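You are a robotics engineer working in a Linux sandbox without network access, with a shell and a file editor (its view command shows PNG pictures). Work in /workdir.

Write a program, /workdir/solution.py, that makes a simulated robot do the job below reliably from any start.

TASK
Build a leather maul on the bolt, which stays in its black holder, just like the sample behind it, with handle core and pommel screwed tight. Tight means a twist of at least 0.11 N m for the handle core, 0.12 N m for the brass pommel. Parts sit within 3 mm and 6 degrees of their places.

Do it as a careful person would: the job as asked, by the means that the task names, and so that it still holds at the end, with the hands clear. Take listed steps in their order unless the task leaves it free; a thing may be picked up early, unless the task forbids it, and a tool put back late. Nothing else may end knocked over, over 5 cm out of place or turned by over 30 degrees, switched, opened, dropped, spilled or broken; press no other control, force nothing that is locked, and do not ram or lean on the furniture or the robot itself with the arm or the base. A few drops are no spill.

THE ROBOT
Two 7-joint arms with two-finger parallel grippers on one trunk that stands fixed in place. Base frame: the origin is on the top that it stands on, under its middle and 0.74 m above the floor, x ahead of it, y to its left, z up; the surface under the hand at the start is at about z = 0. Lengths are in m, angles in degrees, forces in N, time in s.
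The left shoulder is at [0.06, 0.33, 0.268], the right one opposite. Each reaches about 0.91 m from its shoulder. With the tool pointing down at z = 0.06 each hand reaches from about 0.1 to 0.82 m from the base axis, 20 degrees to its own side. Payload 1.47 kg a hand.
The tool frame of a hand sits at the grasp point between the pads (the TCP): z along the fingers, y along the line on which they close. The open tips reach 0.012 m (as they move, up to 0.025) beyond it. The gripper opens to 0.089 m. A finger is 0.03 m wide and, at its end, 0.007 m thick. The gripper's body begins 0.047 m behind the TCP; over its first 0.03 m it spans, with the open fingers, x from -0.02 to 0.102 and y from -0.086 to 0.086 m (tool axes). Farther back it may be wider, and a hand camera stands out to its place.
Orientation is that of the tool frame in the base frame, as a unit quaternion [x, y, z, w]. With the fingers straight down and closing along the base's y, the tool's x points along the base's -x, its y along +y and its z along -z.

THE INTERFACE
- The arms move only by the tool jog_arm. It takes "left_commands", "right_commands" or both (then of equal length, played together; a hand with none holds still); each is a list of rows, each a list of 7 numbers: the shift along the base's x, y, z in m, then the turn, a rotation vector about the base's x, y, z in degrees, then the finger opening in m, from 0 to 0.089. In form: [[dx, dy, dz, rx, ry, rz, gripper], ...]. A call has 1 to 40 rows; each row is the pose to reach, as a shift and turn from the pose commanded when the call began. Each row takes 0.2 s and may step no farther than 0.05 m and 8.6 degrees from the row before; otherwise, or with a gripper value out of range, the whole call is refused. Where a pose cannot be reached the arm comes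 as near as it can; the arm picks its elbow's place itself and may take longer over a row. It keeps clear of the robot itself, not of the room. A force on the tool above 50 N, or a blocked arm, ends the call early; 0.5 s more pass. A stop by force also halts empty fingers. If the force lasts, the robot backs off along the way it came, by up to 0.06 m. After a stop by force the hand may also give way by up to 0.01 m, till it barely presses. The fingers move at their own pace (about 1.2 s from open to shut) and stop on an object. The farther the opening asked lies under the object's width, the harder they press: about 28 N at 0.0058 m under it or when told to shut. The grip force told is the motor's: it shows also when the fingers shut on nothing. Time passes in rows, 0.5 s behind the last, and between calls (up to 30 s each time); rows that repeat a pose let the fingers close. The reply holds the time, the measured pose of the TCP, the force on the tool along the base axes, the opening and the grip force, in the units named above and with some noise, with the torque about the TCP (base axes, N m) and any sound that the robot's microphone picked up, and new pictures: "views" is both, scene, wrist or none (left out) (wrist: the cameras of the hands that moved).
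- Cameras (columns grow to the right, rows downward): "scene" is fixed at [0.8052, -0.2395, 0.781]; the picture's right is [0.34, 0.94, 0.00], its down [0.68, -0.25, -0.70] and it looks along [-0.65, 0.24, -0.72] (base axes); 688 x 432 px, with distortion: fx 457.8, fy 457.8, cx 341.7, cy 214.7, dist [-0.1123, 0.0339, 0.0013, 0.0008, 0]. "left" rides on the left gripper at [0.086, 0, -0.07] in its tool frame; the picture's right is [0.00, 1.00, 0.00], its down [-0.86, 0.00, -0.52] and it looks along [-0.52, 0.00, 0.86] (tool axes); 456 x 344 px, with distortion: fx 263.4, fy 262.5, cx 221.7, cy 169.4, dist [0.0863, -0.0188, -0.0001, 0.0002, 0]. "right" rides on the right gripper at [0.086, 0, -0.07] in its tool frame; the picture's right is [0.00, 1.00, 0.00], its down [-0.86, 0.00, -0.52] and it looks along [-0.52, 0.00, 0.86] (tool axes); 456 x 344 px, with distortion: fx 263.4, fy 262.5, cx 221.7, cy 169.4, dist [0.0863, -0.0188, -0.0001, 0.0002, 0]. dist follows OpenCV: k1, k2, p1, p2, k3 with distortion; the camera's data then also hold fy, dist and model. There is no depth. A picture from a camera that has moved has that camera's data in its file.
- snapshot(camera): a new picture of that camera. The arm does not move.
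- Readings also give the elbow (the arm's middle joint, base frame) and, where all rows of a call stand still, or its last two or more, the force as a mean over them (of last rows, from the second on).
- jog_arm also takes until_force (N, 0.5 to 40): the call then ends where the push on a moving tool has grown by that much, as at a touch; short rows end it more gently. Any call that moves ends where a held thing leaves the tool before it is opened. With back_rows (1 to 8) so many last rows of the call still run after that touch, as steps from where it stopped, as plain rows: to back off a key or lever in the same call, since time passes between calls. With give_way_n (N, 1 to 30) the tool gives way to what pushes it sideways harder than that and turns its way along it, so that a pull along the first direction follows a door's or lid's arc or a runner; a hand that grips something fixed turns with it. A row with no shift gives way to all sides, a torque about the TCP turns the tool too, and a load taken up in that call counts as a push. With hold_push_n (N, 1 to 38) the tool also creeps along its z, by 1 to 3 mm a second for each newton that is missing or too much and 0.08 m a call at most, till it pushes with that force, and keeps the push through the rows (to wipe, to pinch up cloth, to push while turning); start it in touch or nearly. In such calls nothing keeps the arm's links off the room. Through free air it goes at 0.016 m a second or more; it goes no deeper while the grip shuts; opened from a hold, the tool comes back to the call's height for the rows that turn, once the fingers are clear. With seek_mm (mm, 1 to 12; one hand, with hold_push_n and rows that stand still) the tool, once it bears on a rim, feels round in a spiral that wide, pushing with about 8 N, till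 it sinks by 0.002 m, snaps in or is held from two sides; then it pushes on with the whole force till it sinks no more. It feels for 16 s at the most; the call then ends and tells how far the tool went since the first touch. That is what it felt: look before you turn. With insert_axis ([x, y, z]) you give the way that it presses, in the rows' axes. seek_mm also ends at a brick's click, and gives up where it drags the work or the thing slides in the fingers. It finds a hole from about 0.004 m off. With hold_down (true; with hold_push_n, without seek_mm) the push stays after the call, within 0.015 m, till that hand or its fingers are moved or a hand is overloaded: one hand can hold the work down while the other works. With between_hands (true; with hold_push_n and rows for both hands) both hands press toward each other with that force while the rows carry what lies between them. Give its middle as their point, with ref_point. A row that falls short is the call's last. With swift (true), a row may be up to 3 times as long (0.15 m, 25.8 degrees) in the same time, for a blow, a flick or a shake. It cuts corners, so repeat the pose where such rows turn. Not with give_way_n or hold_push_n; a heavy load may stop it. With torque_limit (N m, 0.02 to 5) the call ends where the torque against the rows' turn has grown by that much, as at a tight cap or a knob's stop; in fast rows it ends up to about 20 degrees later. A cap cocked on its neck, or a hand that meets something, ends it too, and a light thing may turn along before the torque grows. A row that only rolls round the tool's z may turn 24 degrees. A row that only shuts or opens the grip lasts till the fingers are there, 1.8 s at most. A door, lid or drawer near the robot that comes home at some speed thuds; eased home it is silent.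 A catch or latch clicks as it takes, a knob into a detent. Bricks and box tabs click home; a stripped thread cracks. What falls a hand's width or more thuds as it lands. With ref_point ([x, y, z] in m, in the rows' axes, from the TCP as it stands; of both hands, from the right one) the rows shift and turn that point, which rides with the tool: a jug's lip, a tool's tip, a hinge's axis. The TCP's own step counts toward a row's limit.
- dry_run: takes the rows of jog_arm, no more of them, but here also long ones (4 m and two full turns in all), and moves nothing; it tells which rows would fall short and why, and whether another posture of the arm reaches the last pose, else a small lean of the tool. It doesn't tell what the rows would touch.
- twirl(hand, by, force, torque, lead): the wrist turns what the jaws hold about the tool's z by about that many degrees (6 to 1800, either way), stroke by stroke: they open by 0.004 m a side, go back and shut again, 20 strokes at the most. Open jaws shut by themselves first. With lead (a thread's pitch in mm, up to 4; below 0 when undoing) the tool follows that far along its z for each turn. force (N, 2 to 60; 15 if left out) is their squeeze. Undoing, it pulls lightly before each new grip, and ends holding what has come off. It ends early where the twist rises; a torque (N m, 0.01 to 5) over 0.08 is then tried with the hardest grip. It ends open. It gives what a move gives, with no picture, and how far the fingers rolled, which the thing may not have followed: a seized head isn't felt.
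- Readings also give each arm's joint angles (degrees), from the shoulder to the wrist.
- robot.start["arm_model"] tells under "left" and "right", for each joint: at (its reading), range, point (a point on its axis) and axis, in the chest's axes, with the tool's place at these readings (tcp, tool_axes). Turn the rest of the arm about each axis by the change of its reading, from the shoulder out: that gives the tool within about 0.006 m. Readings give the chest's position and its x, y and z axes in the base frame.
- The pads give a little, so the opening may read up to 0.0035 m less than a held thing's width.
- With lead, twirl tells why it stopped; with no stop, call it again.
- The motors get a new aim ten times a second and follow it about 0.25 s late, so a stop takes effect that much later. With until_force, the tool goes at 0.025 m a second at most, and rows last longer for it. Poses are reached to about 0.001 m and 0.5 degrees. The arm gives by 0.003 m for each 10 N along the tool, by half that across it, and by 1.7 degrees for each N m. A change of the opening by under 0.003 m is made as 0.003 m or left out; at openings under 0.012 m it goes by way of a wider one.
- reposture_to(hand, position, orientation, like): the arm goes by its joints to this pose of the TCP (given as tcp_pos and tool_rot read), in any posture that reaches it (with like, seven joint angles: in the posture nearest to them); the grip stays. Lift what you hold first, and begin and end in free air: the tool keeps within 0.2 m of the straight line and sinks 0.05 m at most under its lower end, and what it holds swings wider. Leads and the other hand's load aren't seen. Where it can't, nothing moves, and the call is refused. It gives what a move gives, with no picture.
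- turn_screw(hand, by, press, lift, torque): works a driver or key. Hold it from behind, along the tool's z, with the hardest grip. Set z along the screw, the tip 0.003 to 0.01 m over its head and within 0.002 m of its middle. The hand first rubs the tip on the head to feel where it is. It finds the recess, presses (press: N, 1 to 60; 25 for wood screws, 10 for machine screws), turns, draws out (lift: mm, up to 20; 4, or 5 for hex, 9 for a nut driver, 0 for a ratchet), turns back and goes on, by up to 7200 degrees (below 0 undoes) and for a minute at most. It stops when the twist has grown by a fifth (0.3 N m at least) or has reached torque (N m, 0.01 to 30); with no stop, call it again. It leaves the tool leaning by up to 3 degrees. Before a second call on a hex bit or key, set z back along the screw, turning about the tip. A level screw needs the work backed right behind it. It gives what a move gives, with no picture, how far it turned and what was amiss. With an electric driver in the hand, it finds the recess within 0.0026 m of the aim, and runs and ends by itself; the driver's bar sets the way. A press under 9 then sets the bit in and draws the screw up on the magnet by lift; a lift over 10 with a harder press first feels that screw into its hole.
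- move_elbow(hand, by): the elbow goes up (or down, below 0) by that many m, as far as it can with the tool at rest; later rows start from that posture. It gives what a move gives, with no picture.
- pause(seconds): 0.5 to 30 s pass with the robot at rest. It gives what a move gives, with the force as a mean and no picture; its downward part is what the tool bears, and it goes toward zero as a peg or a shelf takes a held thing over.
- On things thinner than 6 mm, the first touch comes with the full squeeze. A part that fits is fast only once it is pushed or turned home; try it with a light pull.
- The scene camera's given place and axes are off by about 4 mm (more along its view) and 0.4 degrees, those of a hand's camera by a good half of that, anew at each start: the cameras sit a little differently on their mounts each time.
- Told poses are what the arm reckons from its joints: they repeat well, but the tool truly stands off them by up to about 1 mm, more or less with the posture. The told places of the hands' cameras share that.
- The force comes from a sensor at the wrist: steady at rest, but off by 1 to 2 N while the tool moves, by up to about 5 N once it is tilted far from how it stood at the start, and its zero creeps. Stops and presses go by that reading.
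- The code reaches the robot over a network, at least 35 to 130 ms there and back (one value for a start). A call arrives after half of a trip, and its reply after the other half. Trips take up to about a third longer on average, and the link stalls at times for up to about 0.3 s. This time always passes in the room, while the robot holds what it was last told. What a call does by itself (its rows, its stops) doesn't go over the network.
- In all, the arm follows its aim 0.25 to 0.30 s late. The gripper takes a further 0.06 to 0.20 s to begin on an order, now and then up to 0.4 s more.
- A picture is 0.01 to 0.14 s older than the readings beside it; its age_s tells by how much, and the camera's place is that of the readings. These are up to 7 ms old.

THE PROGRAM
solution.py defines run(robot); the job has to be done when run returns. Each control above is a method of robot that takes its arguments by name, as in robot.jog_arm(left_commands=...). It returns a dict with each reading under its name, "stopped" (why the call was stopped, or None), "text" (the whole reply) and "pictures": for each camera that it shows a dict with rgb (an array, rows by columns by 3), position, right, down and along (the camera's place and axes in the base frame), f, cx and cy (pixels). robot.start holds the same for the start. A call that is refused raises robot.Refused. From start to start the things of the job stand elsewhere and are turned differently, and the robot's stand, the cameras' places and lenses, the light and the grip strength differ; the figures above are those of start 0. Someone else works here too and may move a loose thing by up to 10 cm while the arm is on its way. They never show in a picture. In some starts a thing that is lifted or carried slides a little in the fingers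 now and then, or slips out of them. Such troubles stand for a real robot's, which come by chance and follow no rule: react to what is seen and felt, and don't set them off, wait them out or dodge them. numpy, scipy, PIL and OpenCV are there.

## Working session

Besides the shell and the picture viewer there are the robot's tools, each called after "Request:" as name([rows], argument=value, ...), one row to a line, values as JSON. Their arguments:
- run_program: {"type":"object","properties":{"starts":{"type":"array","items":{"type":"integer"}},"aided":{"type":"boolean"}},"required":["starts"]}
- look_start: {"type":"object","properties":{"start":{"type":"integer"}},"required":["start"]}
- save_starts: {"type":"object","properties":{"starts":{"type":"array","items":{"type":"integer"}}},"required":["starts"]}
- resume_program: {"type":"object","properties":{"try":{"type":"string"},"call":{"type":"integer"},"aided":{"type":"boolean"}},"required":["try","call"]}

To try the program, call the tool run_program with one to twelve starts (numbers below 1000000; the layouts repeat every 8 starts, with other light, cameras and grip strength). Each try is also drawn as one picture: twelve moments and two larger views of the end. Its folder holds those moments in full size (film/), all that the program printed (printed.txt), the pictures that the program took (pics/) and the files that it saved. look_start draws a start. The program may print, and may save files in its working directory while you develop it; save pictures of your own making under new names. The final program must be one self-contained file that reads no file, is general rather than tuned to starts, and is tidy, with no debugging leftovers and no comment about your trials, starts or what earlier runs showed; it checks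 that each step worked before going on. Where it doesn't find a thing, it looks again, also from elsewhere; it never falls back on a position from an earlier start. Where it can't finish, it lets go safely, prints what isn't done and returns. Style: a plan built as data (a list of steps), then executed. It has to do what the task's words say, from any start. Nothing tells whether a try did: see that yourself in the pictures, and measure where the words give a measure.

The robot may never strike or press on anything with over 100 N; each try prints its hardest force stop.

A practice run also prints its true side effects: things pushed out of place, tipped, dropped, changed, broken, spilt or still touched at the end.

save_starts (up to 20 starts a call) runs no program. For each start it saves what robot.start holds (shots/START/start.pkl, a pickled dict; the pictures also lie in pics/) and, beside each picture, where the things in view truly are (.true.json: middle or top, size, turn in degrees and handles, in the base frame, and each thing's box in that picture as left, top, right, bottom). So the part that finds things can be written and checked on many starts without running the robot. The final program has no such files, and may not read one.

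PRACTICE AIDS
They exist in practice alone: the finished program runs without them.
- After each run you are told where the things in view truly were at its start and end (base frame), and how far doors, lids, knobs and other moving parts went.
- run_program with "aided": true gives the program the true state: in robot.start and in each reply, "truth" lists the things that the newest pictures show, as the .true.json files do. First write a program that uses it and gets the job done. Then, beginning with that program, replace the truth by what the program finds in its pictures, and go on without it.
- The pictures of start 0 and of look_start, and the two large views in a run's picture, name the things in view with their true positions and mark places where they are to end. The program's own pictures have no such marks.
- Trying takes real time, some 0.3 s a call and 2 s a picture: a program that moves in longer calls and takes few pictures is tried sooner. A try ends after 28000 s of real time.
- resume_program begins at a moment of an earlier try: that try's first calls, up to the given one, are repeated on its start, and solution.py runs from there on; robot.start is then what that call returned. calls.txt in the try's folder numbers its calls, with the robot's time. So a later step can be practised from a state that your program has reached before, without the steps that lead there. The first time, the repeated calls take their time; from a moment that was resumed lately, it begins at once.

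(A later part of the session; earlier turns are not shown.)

```bash
cd /workdir && cat src/d_rig.py
```

```text
# --------------------------------------------------------------------------------------------
# Moving
# --------------------------------------------------------------------------------------------

class Mishap(Failed):
    """Something went wrong that a fresh look and another try may mend."""


class Blocked(Mishap):
    """The way that the hand chose is barred, so another try has to take another one."""


def rolls(degrees, count):
    """Rows that turn a hand clockwise about the vertical."""
    return np.outer(np.linspace(0, degrees, count + 1)[1:], [0, 0, 0, 0, 0, -1])


class Rig:
    """The robot's readings and its basic moves."""

    def __init__(self, robot):
        self.robot = robot
        self.state = dict(robot.start)
        self.opening = dict.fromkeys(HANDS, FULL_OPENING)
        self.mount = {hand: np.zeros(6) for hand in HANDS}
        self.wood = dict.fromkeys(HANDS)
        self.strays = {hand: [] for hand in HANDS}
        self.aim = {hand: (self.pos(hand), self.axes(hand)) for hand in HANDS}

    def call(self, control, **arguments):
        try:
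            reply = getattr(self.robot, control)(**arguments)
        except self.robot.Refused as refusal:
            raise Blocked(f"{control} was refused: {refusal}") from refusal
        self.state.update(reply)
        return reply["stopped"]

    def read(self, hand, name):
        return np.array(self.state[f"{hand}_{name}"], float)

    def pos(self, hand):
        return self.read(hand, "tcp_pos")

    def axes(self, hand):
        return Rotation.from_quat(self.read(hand, "tool_rot")).as_matrix()

    def joints(self, hand):
        return self.read(hand, "joint angles")

    def gap(self, hand):
        return float(self.read(hand, "finger_gap"))

    def look(self, hand):
        """A picture, placed so that it agrees with the hand's own reckoning of where it is."""
        self.call("snapshot", camera=hand)
        picture = self.state["pictures"][hand]
        self.strays[hand].append(picture["position"] - self.pos(hand) - self.axes(hand) @ CAMERA_PLACE)
        view = View(picture, self.gap(hand), self.mount[hand], self.wood[hand], np.mean(self.strays[hand], axis=0))
        self.wood[hand] = view.wood
        return view

    def jog(self, hand, steps, **options):
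        """Rows of a shift and a turn; tells why the call stopped early, or None."""
        rows = [[*map(float, step), float(self.opening[hand])] for step in steps]
        stopped = self.call("jog_arm", **{f"{hand}_commands": rows}, **options)
        (pos, axes), shift = self.aim[hand], np.array(rows[-1][:3])
        self.aim[hand] = (pos + shift, Rotation.from_rotvec(rows[-1][3:6], degrees=True).as_matrix() @ axes)
        if stopped and "row's line" in stopped:
            self.aim[hand] = (pos + unit(shift) * (unit(shift) @ (self.pos(hand) - pos)), axes)
        elif stopped or "hold_push_n" in options or np.linalg.norm(pos + shift - self.pos(hand)) > 0.004:
            self.aim[hand] = (self.pos(hand), self.axes(hand))
        return stopped

    def move(self, hand, pos, axes=None, pace=0.02, **options):
        """Go straight to a pose, by `pace` metres a row at most."""
        turning = np.zeros(3)
        if axes is not None:
            turning = Rotation.from_matrix(axes @ self.aim[hand][1].T).as_rotvec(degrees=True)
        shift = pos - self.aim[hand][0]
        count = int(np.clip(np.ceil(max(np.linalg.norm(shift) / pace, np.linalg.norm(turning) / 5)), 1, 40))
        return self.jog(hand, np.linspace(0, np.append(shift, turning), count + 1)[1:], **options)

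    def set_fingers(self, hand, opening):
        if abs(opening - self.opening[hand]) > 1e-6:
            self.opening[hand] = opening
            self.jog(hand, np.zeros((2, 6)))

    def twirl(self, hand, degrees, torque):
        """Turn what the fingers hold clockwise along its thread, up to that twist; tells how far."""
        self.call("twirl", hand=hand, by=degrees, torque=torque, force=40, lead=np.sign(degrees) * PITCH * 1000)
        self.opening[hand] = round(self.gap(hand), 4)
        self.aim[hand] = (self.pos(hand), self.axes(hand))
        return abs(float(self.state["fingers rolled"]))

    def twist(self, hand, middle, degrees=0.0):
        """Swing the hand clockwise round the vertical through `middle`; tells its twist on that when at rest."""
        arm = self.aim[hand][0] - middle
        self.jog(hand, [[*(turn("z", -angle) @ arm - arm), 0, 0, -angle] for angle in (degrees / 2, *[degrees] * 4)])
        lever = self.pos(hand) - middle
        return (self.read(hand, "ft_torque") + np.cross(lever, self.read(hand, "wrist_force")))[2]

    def follow(self, hand, path):
        """Go through the postures, in steps short enough to keep the arm on their line."""
        posture = self.joints(hand)
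        for goal in path:
            count = int(np.ceil(np.max(np.abs(goal - posture) / [40, 40, 40, 40, 40, 40, 100])))
            for joints in np.linspace(posture, goal, count + 1)[1:]:
                pos, axes = forward(hand, joints)
                stopped = self.call("reposture_to", hand=hand, position=pos[0].tolist(), like=joints.tolist(),
                                    orientation=Rotation.from_matrix(axes[0]).as_quat().tolist())
                self.aim[hand] = (self.pos(hand), self.axes(hand)) if stopped else (pos[0], axes[0])
                if stopped:
                    raise Blocked(f"the {hand} arm was {stopped}")
            posture = goal


# --------------------------------------------------------------------------------------------
# Choosing postures
# --------------------------------------------------------------------------------------------

YAWS = np.arange(-180.0, 180.0, 5.0)
SWINGS = np.array([0.0, -15.0, 15.0, -30.0, 30.0, -45.0, 45.0])
# The hand's tilt, and where across the pads the part is pinched, in the order of preference.
GRIPS = [(tilt, share) for share in (0.5, 0.75, 0.25) for tilt in (0, -10, 10, -20, 20, -30, 30, -40, 40, 50, 60)]
RIGHTING_TILTS = (-30, -20, -40, -10, 0, 40, 50, 60)
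SLANTS = np.vstack([0 * UP, 0.2 * round_about(6), 0.5 * round_about(8)])
LEAST_CLEARANCE, GOOD_CLEARANCE = 0.001, 0.010
TIP_HEIGHT = 0.002
CORE_HOLD = 0.085
PLAY, SQUEEZE = 0.012, 0.008


def stand_pillars(place):
    x, y = place[:2]
    return [(x + dx, y + dy, 0.030, 0.008) for dx in (-0.018, 0.018) for dy in (-0.028, 0.028)] + [
        (x, y, 0.031, SEAT)]


def part_pillars(shape, foot, up=UP):
    lean = np.hypot(*up[:2])
    pieces = [(shape.radius, shape.height)] + ([(shape.rod[0], CORE_TOP)] if shape.rod else [])
    return [(x, y, radius, max(z, foot[2]) + radius * lean) for radius, length in pieces
            for x, y, z in foot + np.outer(np.linspace(length, 0, 1 + int(length * lean / 0.008)), up)]


def width_of(shape):
    return 2 * (shape.rod[0] if shape.rod else shape.radius)


def hold_offset(shape, tilt, share):
    """Where the foot of an upright part lies in the tool frame, held with that grip."""
    tip, lean = tip_reach(width_of(shape)), np.radians(max(abs(tilt), 0.1))
    down, side = tool_axes(0.0, tilt).T @ -UP, np.copysign(1.0, tilt)
    if shape.rod:
        return np.array([0.03 * (share - 0.5), 0.0, tip - 0.014]) + CORE_HOLD * down
    depth = min(0.65 * shape.height, 0.008) - TIP_HEIGHT
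    inward = share * min(depth / np.tan(lean), 0.03 * np.cos(lean)) - (1 - share) * depth * np.tan(lean)
    return [-0.015 * side, 0.0, tip] + TIP_HEIGHT * down + inward * side * np.cross([0.0, 1.0, 0.0], down)


def fallen_offset(part, yaw, tilt):
    """Where the foot of a fallen part lies in the tool frame, pinched near the ends of the pads."""
    shape, axes = part.shape, tool_axes(yaw, float(tilt))
    pinch = part.foot + part.up * (0.045 if shape.rod else 0.002 if shape.slope > 0 else shape.height / 2)
    pinch[2] = max(pinch[2], TIP_HEIGHT + np.abs(axes[2]) @ [0.015, 0.0, 0.008])
    return np.array([0.0, 0.0, tip_reach(width_of(shape)) - 0.008]) + (part.foot - pinch) @ axes


def standing_tilt(up):
    """The hand's tilt at which a part stands upright whose axis in the tool frame is `up`."""
    return round(np.degrees(np.arctan2(up[0], -up[2])))


def release_tilts(shape, standing):
    """Tilts of the hand at which a part may be let go: to stand, to tip onto its foot, or else to lie on its side."""
    leans = [0] if shape.rod else [0, 20, 40] + [90 + np.degrees(shape.slope)] * (abs(standing) > 115)
    tilts = [standing - np.copysign(lean, standing) for lean in leans if lean <= abs(standing)]
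    return [tilt for tilt in tilts if -42 <= tilt <= 70]


@dataclass
class Hold:
    """A part in a hand: its foot and its upward axis in the tool frame."""
    hand: str
    name: str
    foot: np.ndarray
    up: np.ndarray
    seen: np.ndarray = None   # where the hand's camera saw the foot as the fingers closed

    @property
    def shape(self):
        return SHAPES[self.name]

    @property
    def true(self):
        """Whether the part hangs upright and straight below the hand, where the fingers took it."""
        return abs(standing_tilt(self.up)) < 3 and abs(self.foot[0]) < 0.002 and self.seen is not None

    def foot_height(self, tilt):
        """How high its foot is when it, or else a finger, comes down on the bench with the hand at that tilt."""
        vertical = tool_axes(0.0, float(tilt))[2]
        rise = np.clip(vertical @ self.up, -1, 1)
        corners = np.array([(x, 0.0, tip_reach(width_of(self.shape))) for x in (-0.015, 0.015)])
        return max(0.001 - np.min((corners - self.foot) @ vertical),
                   *(r * np.sqrt(1 - rise ** 2) - z * rise for r, z in self.shape.profile))

    def spheres(self):
        shape = self.shape
        radius = shape.height / 2
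        aside = np.cross(self.up, [0.0, 1.0, 0.0])
        rim = round_about(10) @ np.array([aside, np.cross(self.up, aside), self.up]) * (shape.radius - 0.6 * radius)
        spheres = [np.column_stack([self.foot + self.up * radius + rim, np.full(10, radius)])]
        if shape.rod:
            spheres.append(beads(self.foot + self.up * 0.02, self.foot + self.up * 0.12, 0.008, 0.012))
        return np.vstack(spheres)


@dataclass
class Reach:
    """A hand's way to a place: its pose there, and its postures there, just above and high up."""
    hand: str
    tilt: float
    yaw: float
    offset: np.ndarray
    pos: np.ndarray
    postures: np.ndarray
    clearance: float
    cost: float

    @property
    def axes(self):
        return tool_axes(self.yaw, float(self.tilt))

    def back(self, height):
        """The step back along the fingers that rises by that much."""
        return self.axes[:, 2] * height / self.axes[2, 2]


def best_reach(space, now, shunned, place, offset, tilt, lifts, tool_spheres, yaws=YAWS, enough=0.02):
    """The best way, unlike the shunned ones, to bring the tool's point `offset` down to `place`; or None."""
    yaw, swing, flipped = (a.ravel() for a in np.meshgrid(yaws, SWINGS, [False, True]))
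    axes = tool_axes(yaw, np.full(len(yaw), float(tilt)))
    pos = place - axes @ offset
    low = axes[:, None, :, 2] * lifts[0] / axes[:, None, 2:, 2]
    rise = (UP + SLANTS) * (lifts[1] - lifts[0])
    shifts = np.hstack([0 * low, low / 2, low, low + rise / 2, low + rise])
    postures = inverse(space.hand, pos[:, None] + shifts, axes[:, None], swing[:, None], flipped[:, None])
    usable = in_range(postures) & (np.abs(postures - postures[:, 2:3]).max(axis=2) < 35)
    for other in shunned:
        if other.hand == space.hand and np.linalg.norm(pos - other.pos, axis=1).min() < 0.015:
            usable[(other.tilt == tilt) & (np.abs(wrap(yaw - other.yaw)) < 15)] = False
            usable[np.abs(postures[:, 0] - other.postures[0])[:, :6].max(axis=1) < 8] = False
    effort = np.abs(postures[:, 2] - now) @ [0.2, 0.3, 0.2, 0.1, 0.1, 0.1, 0.08] + np.abs(swing)

    def cost_of(i, clearance):
        return effort[i] + 300 * np.maximum(0.0, 1 - clearance / enough) ** 2

    choices = np.flatnonzero(usable[:, :3].all(axis=1))
    lowest = space.clearance(postures[choices, 0], tool_spheres, bench=False)
    hopes = np.where(lowest < LEAST_CLEARANCE, np.inf, cost_of(choices, lowest))
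    best, limit = None, np.inf
    for hope, i in sorted(zip(hopes, choices)):
        if hope >= limit:
            break
        gaps = np.zeros(shifts.shape[1])
        gaps[usable[i]] = space.clearance(postures[i, usable[i]], tool_spheres, bench=False)
        ways = np.minimum(gaps[3:].reshape(2, -1).min(axis=0), min(*gaps[:3], enough))
        way = np.argmax(ways > ways.max() - 0.0005)
        if ways[way] >= LEAST_CLEARANCE and cost_of(i, ways[way]) < limit:
            limit = cost_of(i, ways[way])
            best = Reach(space.hand, tilt, yaw[i], offset, pos[i], postures[i, [0, 2, 3 + len(SLANTS) + way]],
                         ways[way], limit)
    return best
```

```bash
cd /workdir && cat src/a_kin.py
```

```text
import heapq
from dataclasses import dataclass, field

import cv2
import numpy as np
from scipy.ndimage import map_coordinates, maximum_filter
from scipy.optimize import least_squares, linear_sum_assignment
from scipy.spatial.transform import Rotation

HANDS = ("right", "left")
UP = np.array([0.0, 0.0, 1.0])


class Failed(Exception):
    """A step could not be done."""


# --------------------------------------------------------------------------------------------
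# The arms. Figures are those of the right arm with all joints at zero, from its shoulder;
# the left arm is its mirror image.
# --------------------------------------------------------------------------------------------

SHOULDER = np.array([0.06, -0.33, 0.268])
MIRROR = {"right": np.array([1.0, 1.0, 1.0]), "left": np.array([1.0, -1.0, 1.0])}
ELBOW = np.array([0.0525, 0.0, 0.293])
WRIST = np.array([-0.025, 0.0, 0.6355])
TCP = np.array([-0.101, 0.0, 0.8825])
JOINT_POINTS = (np.zeros(3), np.zeros(3), np.zeros(3), ELBOW, WRIST, WRIST, TCP)
TOOL_FLIP = np.array([-1.0, -1.0, 1.0])
JOINT_LOW = np.array([-165.0, -105.0, -165.0, 30.0, -150.0, -80.0, -160.0])
JOINT_HIGH = np.array([165.0, 105.0, 165.0, 174.0, 150.0, 150.0, 160.0])
PARKED = np.array([95.0, 0.0, -125.0, 90.0, 0.0, 90.0, 0.0])
PALM_DEPTH = 0.047
FULL_OPENING = 0.089

LINK_CAPSULES = (
    (1, (0, 0, -0.08), (0, -0.003, 0), 0.050),
    (2, (0, 0.03, 0), (0, 0.085, 0), 0.052),
    (2, (0, 0.088, 0.03), (0, 0.085, 0.10), 0.044),
    (2, (0, 0.05, 0.12), (0, 0, 0.14), 0.048),
    (3, (0, 0, 0.18), (0.0525, 0.02, 0.293), 0.052),
    (4, (0.0525, -0.02, 0.293), (0.0525, -0.07, 0.293), 0.050),
    (4, (0.01, -0.065, 0.31), (-0.025, -0.05, 0.35), 0.046),
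    (4, (-0.025, 0, 0.37), (-0.025, 0, 0.49), 0.043),
    (5, (-0.025, -0.03, 0.53), (-0.025, -0.065, 0.57), 0.034),
    (5, (-0.025, -0.06, 0.60), (-0.025, -0.055, 0.6355), 0.038),
    (6, (-0.025, -0.025, 0.6355), (-0.025, 0.008, 0.6355), 0.045),
    (6, (-0.06, 0, 0.625), (-0.095, 0, 0.62), 0.044),
    (6, (-0.101, 0, 0.645), (-0.101, 0, 0.7325), 0.040),
)


def other_hand(hand):
    return HANDS[1 - HANDS.index(hand)]


def beads(start, end, radius, spacing=0.035):
    """Spheres (x, y, z, radius) along a line."""
    count = int(np.ceil(np.linalg.norm(np.subtract(end, start)) / spacing)) + 1
    return np.column_stack([np.linspace(start, end, count), np.full(count, radius)])


LINK_SPHERES = np.vstack([beads(*capsule[1:]) for capsule in LINK_CAPSULES])
LINK_OF_SPHERE = np.concatenate([[c[0]] * len(beads(*c[1:])) for c in LINK_CAPSULES])


def unit(v):
    return v / np.maximum(np.linalg.norm(v, axis=-1, keepdims=True), 1e-12)


def dot(a, b):
    return np.sum(a * b, axis=-1)


def wrap(degrees):
    return (degrees + 180.0) % 360.0 - 180.0


def turn(axis, degrees):
    """Rotation matrices about the y or z axis, for any array of angles."""
    c, s = np.cos(np.radians(degrees)), np.sin(np.radians(degrees))
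    o, i = np.zeros_like(c), np.ones_like(c)
    cells = {"y": [c, o, s, o, i, o, -s, o, c], "z": [c, -s, o, s, c, o, o, o, i]}[axis]
    return np.stack(cells, axis=-1).reshape(np.shape(c) + (3, 3))


def tool_axes(yaw, tilt=0.0):
    """Fingers down, the camera on the side of `yaw`; a tilt leans the hand away from it."""
    return turn("z", yaw) @ np.diag([1.0, -1.0, -1.0]) @ turn("y", tilt)


def link_frames(joints):
    """Rotation and shift of each link of the right arm, for an array of postures."""
    rot = np.broadcast_to(np.eye(3), (len(joints), 3, 3))
    pos = np.broadcast_to(SHOULDER, (len(joints), 3))
    frames = []
    for i, point in enumerate(JOINT_POINTS):
        turned = rot @ turn("zy"[i % 2], joints[:, i])
        rot, pos = turned, pos + (rot - turned) @ point
        frames.append((rot, pos))
    return frames


def forward(hand, joints):
    """Places and axes of the tool for an array of postures."""
    rot, pos = link_frames(np.atleast_2d(joints))[-1]
    mirror = MIRROR[hand]
    return (rot @ TCP + pos) * mirror, rot * TOOL_FLIP * np.outer(mirror, mirror)


def inverse(hand, pos, axes, swing, flipped):
    """Postures that reach the poses, or NaN. `swing` sets the wrist round the tool's axis."""
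    mirror = MIRROR[hand]
    rot7 = axes * np.outer(mirror, mirror) * TOOL_FLIP
    z6 = rot7[..., 2]
    reach = pos * mirror - SHOULDER
    inward = unit(dot(reach, z6)[..., None] * z6 - reach)
    angle = np.radians(swing)[..., None]
    x6 = np.cos(angle) * inward + np.sin(angle) * np.cross(z6, inward)
    y6 = np.cross(z6, x6)
    q7 = np.arctan2(dot(rot7[..., 0], y6), dot(rot7[..., 0], x6))
    wrist = reach + (WRIST - TCP)[0] * x6 + (WRIST - TCP)[2] * z6
    fore = WRIST - ELBOW
    with np.errstate(invalid="ignore", divide="ignore"):
        bend = np.arccos((dot(wrist, wrist) - ELBOW @ ELBOW - fore @ fore)
                         / (2 * np.linalg.norm(ELBOW) * np.linalg.norm(fore)))
        q4 = bend + np.arctan2(ELBOW[0], ELBOW[2]) - np.arctan2(fore[0], fore[2])
        rot4 = turn("y", np.degrees(q4))
        local = ELBOW + rot4 @ fore
        slope = np.arctan2(local[..., 0], local[..., 2])
        line = unit(wrist)
        across = unit(y6 - dot(y6, line)[..., None] * line)
        share = (-dot(y6, line) / dot(y6, across) / np.tan(q4 - slope))[..., None]
        outward = share * across + np.sqrt(1 - share ** 2) * np.cross(across, line)
    rot3 = np.stack([outward, np.cross(line, outward), line], axis=-1) @ turn("y", -np.degrees(slope))
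    sign = np.where(flipped, -1.0, 1.0)
    q1 = np.arctan2(sign * rot3[..., 1, 2], sign * rot3[..., 0, 2])
    q2 = sign * np.arccos(np.clip(rot3[..., 2, 2], -1, 1))
    q3 = np.arctan2(sign * rot3[..., 2, 1], -sign * rot3[..., 2, 0])
    rest = np.swapaxes(rot3 @ rot4, -1, -2) @ np.stack(np.broadcast_arrays(x6, y6, z6), axis=-1)
    q5 = np.arctan2(-rest[..., 0, 1], rest[..., 1, 1])
    q6 = np.arctan2(-rest[..., 2, 0], rest[..., 2, 2])
    return np.degrees(np.stack(np.broadcast_arrays(q1, q2, q3, q4, q5, q6, q7), axis=-1))


def in_range(joints):
    return np.all((joints >= JOINT_LOW) & (joints <= JOINT_HIGH), axis=-1)


def tip_reach(opening):
    """How far the finger tips stand out beyond the TCP; they swing on 55 mm links."""
    return np.sqrt(0.055 ** 2 - (opening / 2 - 0.009) ** 2) - 0.030


def hand_spheres(opening):
    """The gripper as spheres in the tool frame; the first two mark the middles of the pads."""
    tip, pad = tip_reach(opening), opening / 2
    pads = [(0, side * (pad + 0.002), tip - 0.014, 0.002) for side in (-1, 1)]
    half = [(x, pad + 0.0035, tip - 0.004, 0.004) for x in (-0.0115, 0.0, 0.0115)]
    half += [(x, pad + 0.005, tip - 0.016, 0.007) for x in (-0.009, 0.009)]
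    half += [(x, pad + 0.007, tip - 0.032, 0.009) for x in (-0.008, 0.008)]
    half += [(0, pad + 0.013, tip - 0.046, 0.015), (0, pad + 0.024, tip - 0.060, 0.013),
             (0, 0.046 + 0.32 * opening, -0.04 - 0.33 * opening, 0.013),
             (0, 0.032, -0.067, 0.022), (0, 0.023, -0.095, 0.030), (0, 0.012, -0.130, 0.038),
             (0, 0.044, -0.168, 0.015)]
    middle = [(0, 0, -0.067, 0.022), (-0.041, 0, -0.100, 0.025), (-0.041, 0, -0.125, 0.025),
              (0.087, 0, -0.072, 0.022), (0.055, 0, -0.100, 0.012)]
    half = np.array(half)
    return np.vstack([pads, half, half * [1, -1, 1, 1], middle])


def arm_spheres(hand, joints, tool_spheres):
    """Centres (posture, sphere, 3) and radii of the links' spheres, then of the tool's."""
    frames = link_frames(joints)
    centres = [LINK_SPHERES[LINK_OF_SPHERE == i + 1, :3] @ np.swapaxes(rot, 1, 2) + pos[:, None]
               for i, (rot, pos) in enumerate(frames[:6])]
    rot, pos = frames[6]
    on_tool = tool_spheres[:, :3] * MIRROR[hand] * TOOL_FLIP + TCP
    centres.append(on_tool @ np.swapaxes(rot, 1, 2) + pos[:, None])
    radii = np.concatenate([LINK_SPHERES[:, 3], tool_spheres[:, 3]])
    return np.concatenate(centres, axis=1) * MIRROR[hand], radii


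# --------------------------------------------------------------------------------------------
# Free space and paths through it
# --------------------------------------------------------------------------------------------

WALL_X = -0.175
# The robot keeps GUARD from its own arms and stays outside the balls round their bases;
# the middles of its pads keep PAD_GUARD from those balls.
GUARD, PAD_GUARD = 0.011, 0.024
BASE_BALLS = np.array([(x, y, z, radius) for y in (-0.33, 0.33) for x, z, radius in (
    (0.033, 0.081, 0.063), (0.074, 0.063, 0.064), (0.068, 0.135, 0.053))])
TRUNK_SPHERES = np.vstack([beads((0, 0, 0.10), (-0.14, 0, 0.85), 0.020, 0.025),
                           beads((-0.07, 0.008, 0.092), (0.048, 0.008, 0.092), 0.022, 0.02),
                           beads((-0.07, -0.008, 0.092), (0.048, -0.008, 0.092), 0.022, 0.02), BASE_BALLS])
TRUNK_PILLARS = [(0, 0, 0.050, 0.047), (0, 0, 0.042, 0.085)] + [
    (0.06, y, radius, top) for y in (-0.33, 0.33) for radius, top in ((0.064, 0.012), (0.047, 0.32))]
NEIGHBOURS = ((0.42, 0.07), (0.55, 0.33))   # beyond this |y|, other work stands this high


def sphere_gaps(centres, radii, others, other_radii):
    squares = (dot(centres, centres)[..., None] + dot(others, others)[..., None, :]
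               - 2 * centres @ np.swapaxes(others, -1, -2))
    return np.sqrt(np.maximum(squares, 0)) - radii[:, None] - other_radii


def pillar_gaps(centres, radii, pillars):
    """Gaps to upright cylinders (x, y, radius, top) that stand on the bench."""
    aside = np.hypot(centres[..., 0, None] - pillars[:, 0],
                     centres[..., 1, None] - pillars[:, 1]) - pillars[:, 2]
    above = centres[..., 2, None] - pillars[:, 3]
    outside = np.hypot(np.maximum(aside, 0), np.maximum(above, 0))
    return outside + np.minimum(np.maximum(aside, above), 0) - radii[:, None]


class Space:
    """What one arm has to keep clear of, given the other arm's posture."""

    def __init__(self, hand, other_joints, pillars):
        self.hand = hand
        centres, radii = arm_spheres(other_hand(hand), other_joints[None], hand_spheres(FULL_OPENING))
        self.spheres = np.vstack([TRUNK_SPHERES, np.column_stack([centres[0], radii + GUARD])])
        self.pillars = np.array(TRUNK_PILLARS + list(pillars), float)

    def clearance(self, joints, tool_spheres, bench=True):
        """The least gap at each posture. The links are known less exactly than the hand."""
        centres, radii = arm_spheres(self.hand, np.atleast_2d(joints), tool_spheres)
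        link = np.concatenate([LINK_OF_SPHERE, np.full(len(tool_spheres), 7)])
        own, outer, moving = link <= 2, link >= 5, link >= 2
        own_radii, radii = radii[own] + GUARD, radii + np.where(link < 7, 0.004, 0.0)
        c, r, pads = centres[:, moving], radii[moving], centres[:, link == 7][:, :2]
        gaps = [sphere_gaps(c, r, self.spheres[:, :3], self.spheres[:, 3]).min(axis=(1, 2)),
                sphere_gaps(centres[:, outer], radii[outer], centres[:, own], own_radii).min(axis=(1, 2)),
                sphere_gaps(pads, np.full(2, PAD_GUARD), BASE_BALLS[:, :3], BASE_BALLS[:, 3]).min(axis=(1, 2)),
                pillar_gaps(centres[:, outer], radii[outer], self.pillars).min(axis=(1, 2)),
                (c[..., 0] - r - WALL_X).min(axis=1)]
        for beyond, height in NEIGHBOURS:
            gaps.append((np.maximum(beyond - np.abs(c[..., 1]), c[..., 2] - height) - r).min(axis=1))
        solid = np.ones(len(r), bool) if bench else r > 0.01
        gaps.append((c[:, solid, 2] - r[solid]).min(axis=1))
        return np.min(gaps, axis=0)


def stopovers(hand, start, goal, rng, count):
    """Postures with the fingers down that a path may pass through."""
    ends, _ = forward(hand, np.array([start, goal]))
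    pos = rng.uniform((0.16, -0.36, 0.16), (0.48, 0.36, 0.40), (count, 3))
    near = ends[rng.integers(0, 2, count)] + rng.uniform((0, -0.06, 0), (0.16, 0.06, 0.25), (count, 3))
    pos = np.where(rng.random((count, 1)) < 0.5, near, pos)
    joints = inverse(hand, pos, tool_axes(np.zeros(count)), rng.uniform(-30, 30, count),
                     rng.random(count) < 0.5)
    share = np.clip(rng.uniform(-0.5, 1.5, count), 0, 1)
    joints[:, 6] = start[6] + share * (goal[6] - start[6])
    return joints[in_range(joints)]


def find_path(space, start, goal, tool_spheres, rng, margin=0.025):
    """Postures from start to goal between which the joints can move straight, or None."""
    ends = np.array([start, goal])
    end_pos, _ = forward(space.hand, ends)
    end_gap = space.clearance(ends, tool_spheres)
    end_gap = np.minimum(0.7 * end_gap, end_gap - 0.002)

    def clear(joints):
        pos, _ = forward(space.hand, joints)
        away = np.linalg.norm(pos[:, None] - end_pos, axis=2)
        need = np.minimum(margin, (end_gap + 0.1 * away).min(axis=1))
        return space.clearance(joints, tool_spheres) >= need

    def line_clear(a, b):
        line = np.linspace(a, b, int(np.abs(b - a).max() / 1.5) + 3)
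        return clear(line[::6]).all() and clear(line).all()

    if line_clear(start, goal):
        return [goal]
    for count in (200, 600):
        nodes = stopovers(space.hand, start, goal, rng, count)
        nodes = np.vstack([ends, nodes[clear(nodes)]])
        heights = forward(space.hand, nodes)[0][:, 2]
        cost = np.linalg.norm((nodes[:, None] - nodes) * [1, 1, 0.7, 1, 0.5, 0.5, 0.2], axis=2)
        cost += 10 + 50 * heights
        queue, came_from = [(0.0, 0.0, 0, 0)], {}
        for _ in range(4 * count):
            if not queue:
                break
            _, spent, node, parent = heapq.heappop(queue)
            if node in came_from or (node and not line_clear(nodes[parent], nodes[node])):
                continue
            came_from[node] = parent
            if node == 1:
                path = []
                while node:
                    path.insert(0, nodes[node])
                    node = came_from[node]
                return path
            for i in set(range(len(nodes))) - set(came_from):
                ahead = 0.0 if i == 1 else 1.5 * cost[i, 1]
                heapq.heappush(queue, (spent + cost[node, i] + ahead, spent + cost[node, i], i, node))
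    return None
```

```bash
cd /workdir && cat src/b_vis.py
```

```text
# --------------------------------------------------------------------------------------------
# The parts
# --------------------------------------------------------------------------------------------

@dataclass(frozen=True)
class Shape:
    """A turned part: (radius, height) from its foot up, its bore, and a rod on top."""
    material: str
    profile: tuple
    bore: float = 0.0
    rod: tuple = None

    @property
    def radius(self):
        return max(r for r, _ in self.profile)

    @property
    def height(self):
        return self.profile[-1][1]

    @property
    def slope(self):
        """How far (radians) its axis dips when it lies on its side."""
        far, length = self.rod or self.profile[1]
        return np.arctan2(self.profile[0][0] - far, length)


def ring(material, foot, top, height, bore):
    return Shape(material, ((foot / 2, 0.0), (top / 2, height)), bore / 2)


BANDS, BAND = 11, 0.0095
PLATE, SPACER, CORE, POMMEL = "brass plate", "steel spacer", "handle core", "brass pommel"
DISCS = {f"{size} mm rawhide disc": ring("rawhide", size / 1000, (size - 4) / 1000, 0.014, 0.011)
         for size in (58, 54, 50, 46, 42)}
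WASHERS = {f"{colour} washer": ring(colour, 0.032, 0.032, BAND, 0.015)
           for colour in ("black", "brown", "red", "tan")}
SHAPES = {
    PLATE: ring("brass", 0.048, 0.048, 0.008, 0.0115),
    SPACER: ring("steel", 0.038, 0.038, 0.008, 0.0115),
    CORE: Shape("brass", ((0.0188, 0.0), (0.016, 0.012)), rod=(0.007, 0.116)),
    POMMEL: Shape("brass", ((0.0162, 0.0), (0.0167, 0.012), (0.015, 0.014), (0.0117, 0.0154),
                            (0.007, 0.0164), (0.0014, 0.0168))),
    **DISCS, **WASHERS,
}
HEAD = (PLATE, *DISCS, SPACER)
SEAT, BOLT_TOP, BOLT_RADIUS, BOLT_FLAT = 0.022, 0.1185, 0.005, 0.0038
CORE_TOP, PITCH = 0.126, 0.0015
CORE_FOOT = SEAT + sum(SHAPES[name].height for name in HEAD)
GRIP_FOOT = CORE_FOOT + SHAPES[CORE].height
SAMPLE_GRIP_FOOT = GRIP_FOOT + 0.0025

# Redness, lightness and blueness against the bench (logarithms), and how much they vary.
TINTS = {
    "black": ((-0.09, -0.95, 0.20), (0.05, 0.28, 0.08)),
    "brown": ((0.21, -0.62, 0.02), (0.08, 0.25, 0.09)),
    "red": ((0.62, -0.68, 0.18), (0.15, 0.25, 0.08)),
    "tan": ((0.10, 0.10, -0.14), (0.05, 0.20, 0.07)),
    "rawhide": ((-0.04, 0.28, 0.05), (0.04, 0.16, 0.06)),
    "steel": ((-0.09, 0.15, 0.21), (0.04, 0.28, 0.06)),
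    "brass": ((0.06, 0.05, -0.47), (0.09, 0.35, 0.15)),
}
EDGE_TINTS = {"black": (-0.03, -1.65, 0.11), "brown": (0.35, -1.31, -0.19),
              "red": (0.98, -1.53, 0.05), "tan": (0.16, -0.42, -0.26)}


# --------------------------------------------------------------------------------------------
# Seeing
# --------------------------------------------------------------------------------------------

class View:
    """A hand camera's picture. `mount` corrects its told place and axes (camera axes)."""

    def __init__(self, picture, opening, mount, wood=None, stray=0.0):
        self.rgb = np.asarray(picture["rgb"], np.float32)
        self.focal = np.array([picture["f"], picture.get("fy", picture["f"])])
        self.centre = np.array([picture["cx"], picture["cy"]])
        self.dist = np.asarray(picture.get("dist", np.zeros(5)), float)
        self.told_pos = np.asarray(picture["position"], float) - stray
        self.told_axes = np.column_stack([picture[k] for k in ("right", "down", "along")])
        self.tool_axes = self.told_axes @ CAMERA_AXES.T
        self.tcp = self.told_pos - self.tool_axes @ CAMERA_PLACE
        self.remount(np.zeros(6))
        self.free = self.mask_fingers(opening)
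        self.remount(mount)
        self.wood = self.bench_colour() if wood is None else wood

    def bench_colour(self):
        colours, seen = self.sample(bench_grid(0.0, 0.005, ((0.05, 0.43), (-0.36, 0.36))))
        return np.median(colours[seen], axis=0)

    def tint(self, colours):
        ratio = np.log(np.maximum(colours, 4.0) / self.wood)
        return ratio - ratio[..., 1:2] * [1, 0, 1]

    def brass(self, points):
        """How much like brass the points look, from 0 to 1."""
        colours, seen = self.sample(points)
        tint = self.tint(colours)
        return (np.clip((-tint[..., 2] - 0.18) / 0.2, 0, 1) * np.clip((0.4 - tint[..., 0]) / 0.15, 0, 1)
                * (tint[..., 1] > -1.2) * seen)

    def remount(self, mount):
        self.pos = self.told_pos + self.told_axes @ mount[:3]
        self.axes = self.told_axes @ Rotation.from_rotvec(mount[3:]).as_matrix()

    def mask_fingers(self, opening):
        tip, pad = tip_reach(opening), opening / 2
        free = np.ones(self.rgb.shape[:2], np.uint8)
        for side in (-1, 1):
            corners = np.array([(x, side * y, z) for x in (-0.017, 0.017) for y, z in (
                (pad - 0.002, tip + 0.002), (pad + 0.010, tip + 0.002),
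                (pad - 0.002, -0.045), (pad + 0.030, -0.045))])
            pixels = self.project(self.tcp + corners @ self.tool_axes.T)
            cv2.fillConvexPoly(free, cv2.convexHull(np.round(pixels).astype(np.int32)), 0)
        free[[0, 1, -2, -1]] = free[:, [0, 1, -2, -1]] = 0
        return free.astype(np.float32)

    def project(self, points):
        local = (points - self.pos) @ self.axes
        depth = np.maximum(local[..., 2], 1e-4)
        x, y = np.clip(local[..., 0] / depth, -1.6, 1.6), np.clip(local[..., 1] / depth, -1.6, 1.6)
        k1, k2, p1, p2, k3 = self.dist
        rr = x * x + y * y
        gain = 1 + rr * (k1 + rr * (k2 + rr * k3))
        bent = np.stack([x * gain + 2 * p1 * x * y + p2 * (rr + 2 * x * x),
                         y * gain + 2 * p2 * x * y + p1 * (rr + 2 * y * y)], axis=-1)
        return bent * self.focal + self.centre

    def at(self, pixels):
        """Colours at the pixels, and whether they are in sight."""
        grid = pixels.reshape(-1, pixels.shape[-2], 2).astype(np.float32)
        colours = cv2.remap(self.rgb, grid, None, cv2.INTER_CUBIC, borderMode=cv2.BORDER_REPLICATE)
        seen = cv2.remap(self.free, grid, None, cv2.INTER_NEAREST) > 0.5
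        return colours.reshape(pixels.shape[:-1] + (3,)), seen.reshape(pixels.shape[:-1])

    def sample(self, points):
        return self.at(self.project(points))

    def colour(self, points):
        """The median colour over the points, or None if most are hidden."""
        colours, seen = self.sample(points)
        return np.maximum(np.median(colours[seen], axis=0), 1.0) if seen.mean() > 0.25 else None


CAMERA_PLACE = np.array([0.08565, 0.0, -0.0698])
CAMERA_AXES = np.array([[0.0, -0.8555, -0.5178], [1.0, 0.0, 0.0], [0.0, -0.5178, 0.8555]])
BENCH = ((-0.10, 0.56), (-0.42, 0.43))
GRID = 0.001


def bench_grid(height, step=GRID, area=BENCH):
    x, y = np.meshgrid(np.arange(*area[0], step), np.arange(*area[1], step), indexing="ij")
    return np.stack([x, y, np.full_like(x, height)], axis=-1)


def round_about(count):
    angles = (np.arange(count) + 0.5) * 2 * np.pi / count
    return np.column_stack([np.cos(angles), np.sin(angles), np.zeros(count)])


def circles(foot, radii, height, count=32):
    return foot + height * UP + np.multiply.outer(radii, round_about(count))


def around(up, count):
    """Directions all round an axis."""
    aside = unit(np.cross(UP, up)) if abs(up[2]) < 0.999 else unit(np.cross(up, [1.0, 0.0, 0.0]))
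    return round_about(count)[:, :2] @ [np.cross(aside, up), aside]


def rim_edge(middle, up, radius, outward):
    """An edge is its points, the way outward at each of them, and the way along it."""
    return np.array([middle + outward * radius, outward, np.cross(outward, up)])


def side_edges(view, foot, up, radii, heights):
    aside = unit(np.cross(foot - view.pos, up))
    outward = np.repeat([aside, -aside], len(heights), axis=0)
    points = foot + np.tile(heights, 2)[:, None] * up + np.resize(radii, len(outward))[:, None] * outward
    return np.array([points, outward, np.broadcast_to(up, outward.shape)])


def outline(view, shape, foot, up=UP):
    """The edges that a part shows to the camera."""
    (foot_r, _), (top_r, height) = shape.profile[0], shape.profile[-1]
    rim, sight = around(up, 48), unit(foot + up * height / 2 - view.pos)
    aside, from_below = unit(np.cross(sight, up)), sight @ up
    hole = shape.bore or BOLT_RADIUS
    edges = [rim_edge(foot, up, hole, rim[::2])] if from_below > 0.3 else []
    if len(shape.profile) > 2:
        skin = np.vstack([foot + around(up, 96) * r + up * z for r, z in shape.profile])
        outward, rays = round_about(48)[:, :2] @ [aside, np.cross(aside, sight)], skin - view.pos
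        edges.append([skin[np.argmax(rays / (rays @ sight)[:, None] @ outward.T, axis=0)], outward,
                      np.cross(outward, sight)])
        return np.hstack(edges + [rim_edge(foot, up, foot_r, rim[(rim @ sight < 0) & (from_below > 0.3)])])
    wall = unit(rim * height + up * (foot_r - top_r))
    near = dot(wall, unit(view.pos - foot - rim * foot_r)) > 0.15
    top = near | (from_below < -0.1)
    if shape.rod:
        rod_r, rod_top = shape.rod
        top &= (np.abs(rim @ aside) * top_r > rod_r + 0.002) | (rim @ sight < 0)
        edges.append(side_edges(view, foot, up, rod_r, np.linspace(height + 0.02, rod_top - 0.008, 16)))
    elif from_below < -0.3:
        edges.append(rim_edge(foot + up * height, up, hole, rim[::2]))
    if abs(from_below) < 0.4:
        share = np.linspace(0.2, 0.8, 4)
        edges.append(side_edges(view, foot, up, foot_r + share * (top_r - foot_r), share * height))
    return np.hstack(edges + [rim_edge(foot, up, foot_r, rim[near | (from_below > 0.1)]),
                              rim_edge(foot + up * height, up, top_r, rim[top])])


def edge_offsets(view, edges, reach):
    """How far (pixels) the picture's edges lie from the given ones, along which normals, how clear."""
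    points, outward, along = edges
    pixels = view.project(points)
    along = unit(view.project(points + 1e-4 * along) - pixels)
    normals = along[:, ::-1] * [1, -1]
    normals *= np.sign(dot(normals, view.project(points + 1e-4 * outward) - pixels) + 1e-12)[:, None]
    steps = np.arange(-reach - 1, reach + 1.01, 0.25)
    lines = pixels[:, None] + steps[:, None] * normals[:, None]
    colours, seen = view.at(lines + np.multiply.outer([-0.7, 0, 0.7], along)[:, :, None])
    colours = np.sqrt(np.maximum(colours.mean(axis=0), 0) + 10)
    slope = np.linalg.norm(colours[:, 6:] - colours[:, :-6], axis=2)
    steps = steps[3:-3]
    best = np.argmax((slope * np.exp(-0.5 * (steps / (1.2 * reach)) ** 2))[:, 1:-1], axis=1) + 1
    before, peak, after = (slope[np.arange(len(best)), best + i] for i in (-1, 0, 1))
    curve = np.minimum(before - 2 * peak + after, -1e-6)
    offsets = steps[best] + 0.25 * np.clip(0.5 * (before - after) / curve, -1.5, 1.5)
    return offsets, normals, peak ** 2 / (peak ** 2 + 0.6 ** 2), seen.all(axis=(0, 2))


@dataclass
class Fit:
    foot: np.ndarray
    up: np.ndarray
    score: float
    seen: float


def fit_outline(views, edges_of, foot, reaches=(3, 2, 1.5, 1.5), ways=np.eye(3)[:2], up=UP, spins=np.eye(3)[:0]):
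    """Shift edges_of(view, foot, up) along `ways` and turn them about `spins` till they lie on the pictures' edges."""
    foot, lever = np.array(foot, float), 0.02
    for reach in reaches:
        rows, offsets, weights, in_sight = [], [], [], []
        for view in views:
            points, outward, _ = edges = edges_of(view, foot, up)
            offset, normals, clear, seen = edge_offsets(view, edges, reach)
            pixels = view.project(points)
            motions = (*ways, *(np.cross(spin, points - foot) / lever for spin in spins), outward)
            rows.append(np.column_stack([dot(view.project(points + 1e-4 * motion) - pixels, normals) * 10
                                         for motion in motions]))
            offsets.append(offset)
            weights.append(clear * seen)
            in_sight.append(seen)
        rows, offsets, weights, in_sight = map(np.concatenate, (rows, offsets, weights, in_sight))
        damping = np.diag([0.02] * (len(motions) - 1) + [0.5])
        step = np.zeros(len(motions))
        for spread in (reach, reach / 2, 0.5, 0.4):
            weighted = rows.T * (weights / (1 + ((offsets - rows @ step) / spread) ** 2))
            step = np.linalg.solve(weighted @ rows + damping, weighted @ offsets)
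        foot = foot + step[:len(ways)] @ ways / 1000
        up = Rotation.from_rotvec(step[len(ways):-1] @ spins / 1000 / lever).apply(up)
    misfit = offsets - rows[:, :-1] @ step[:-1]
    score = np.sum(weights * np.exp(-0.5 * (misfit / 0.7) ** 2)) / max(in_sight.sum(), 1)
    return Fit(foot, up, score, in_sight.mean())


def fit_shape(views, shape, foot, up=UP, **options):
    """The place of a part that rests on the bench, and where it points if it lies on its side."""
    spins = np.eye(3)[2:] if abs(up[2]) < 0.9 else np.eye(3)[:0]
    return fit_outline(views, lambda view, *pose: outline(view, shape, *pose), foot, up=up, spins=spins, **options)


def round_things(view, area=BENCH):
    """Places (x, y) on the bench where the picture shows something round, and its radius."""
    grid = bench_grid(0.010, area=area)
    top_view, seen = view.sample(grid)
    seen &= np.linalg.norm(grid - view.pos, axis=2) < 2.4 * view.pos[2]
    top_view = cv2.GaussianBlur(np.sqrt(np.maximum(top_view, 0) + 10), None, 1.0)
    dx, dy = np.gradient(top_view, axis=(0, 1))
    power = np.sum(dx * dx + dy * dy, axis=2) + 0.15 ** 2
    even = (np.sum(dx * dx - dy * dy, axis=2) / power * seen).astype(np.float32)
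    odd = (np.sum(2 * dx * dy, axis=2) / power * seen).astype(np.float32)
    radii = np.array([16, 19, 21, 23, 25, 27])
    x, y = np.mgrid[-31:32, -31:32]
    responses = []
    for radius in radii:
        band = np.exp(-0.5 * (np.hypot(x, y) - radius) ** 2)
        kernel = band / band.sum() * np.exp(2j * np.arctan2(y, x))
        responses.append(cv2.filter2D(even, -1, kernel.real) + cv2.filter2D(odd, -1, kernel.imag))
    best = np.max(responses, axis=0)
    peaks = (best == maximum_filter(best, 21)) & (best > 0.45) & seen
    return zip(grid[peaks][:, :2], radii[np.argmax(responses, axis=0)[peaks]] * GRID)
```

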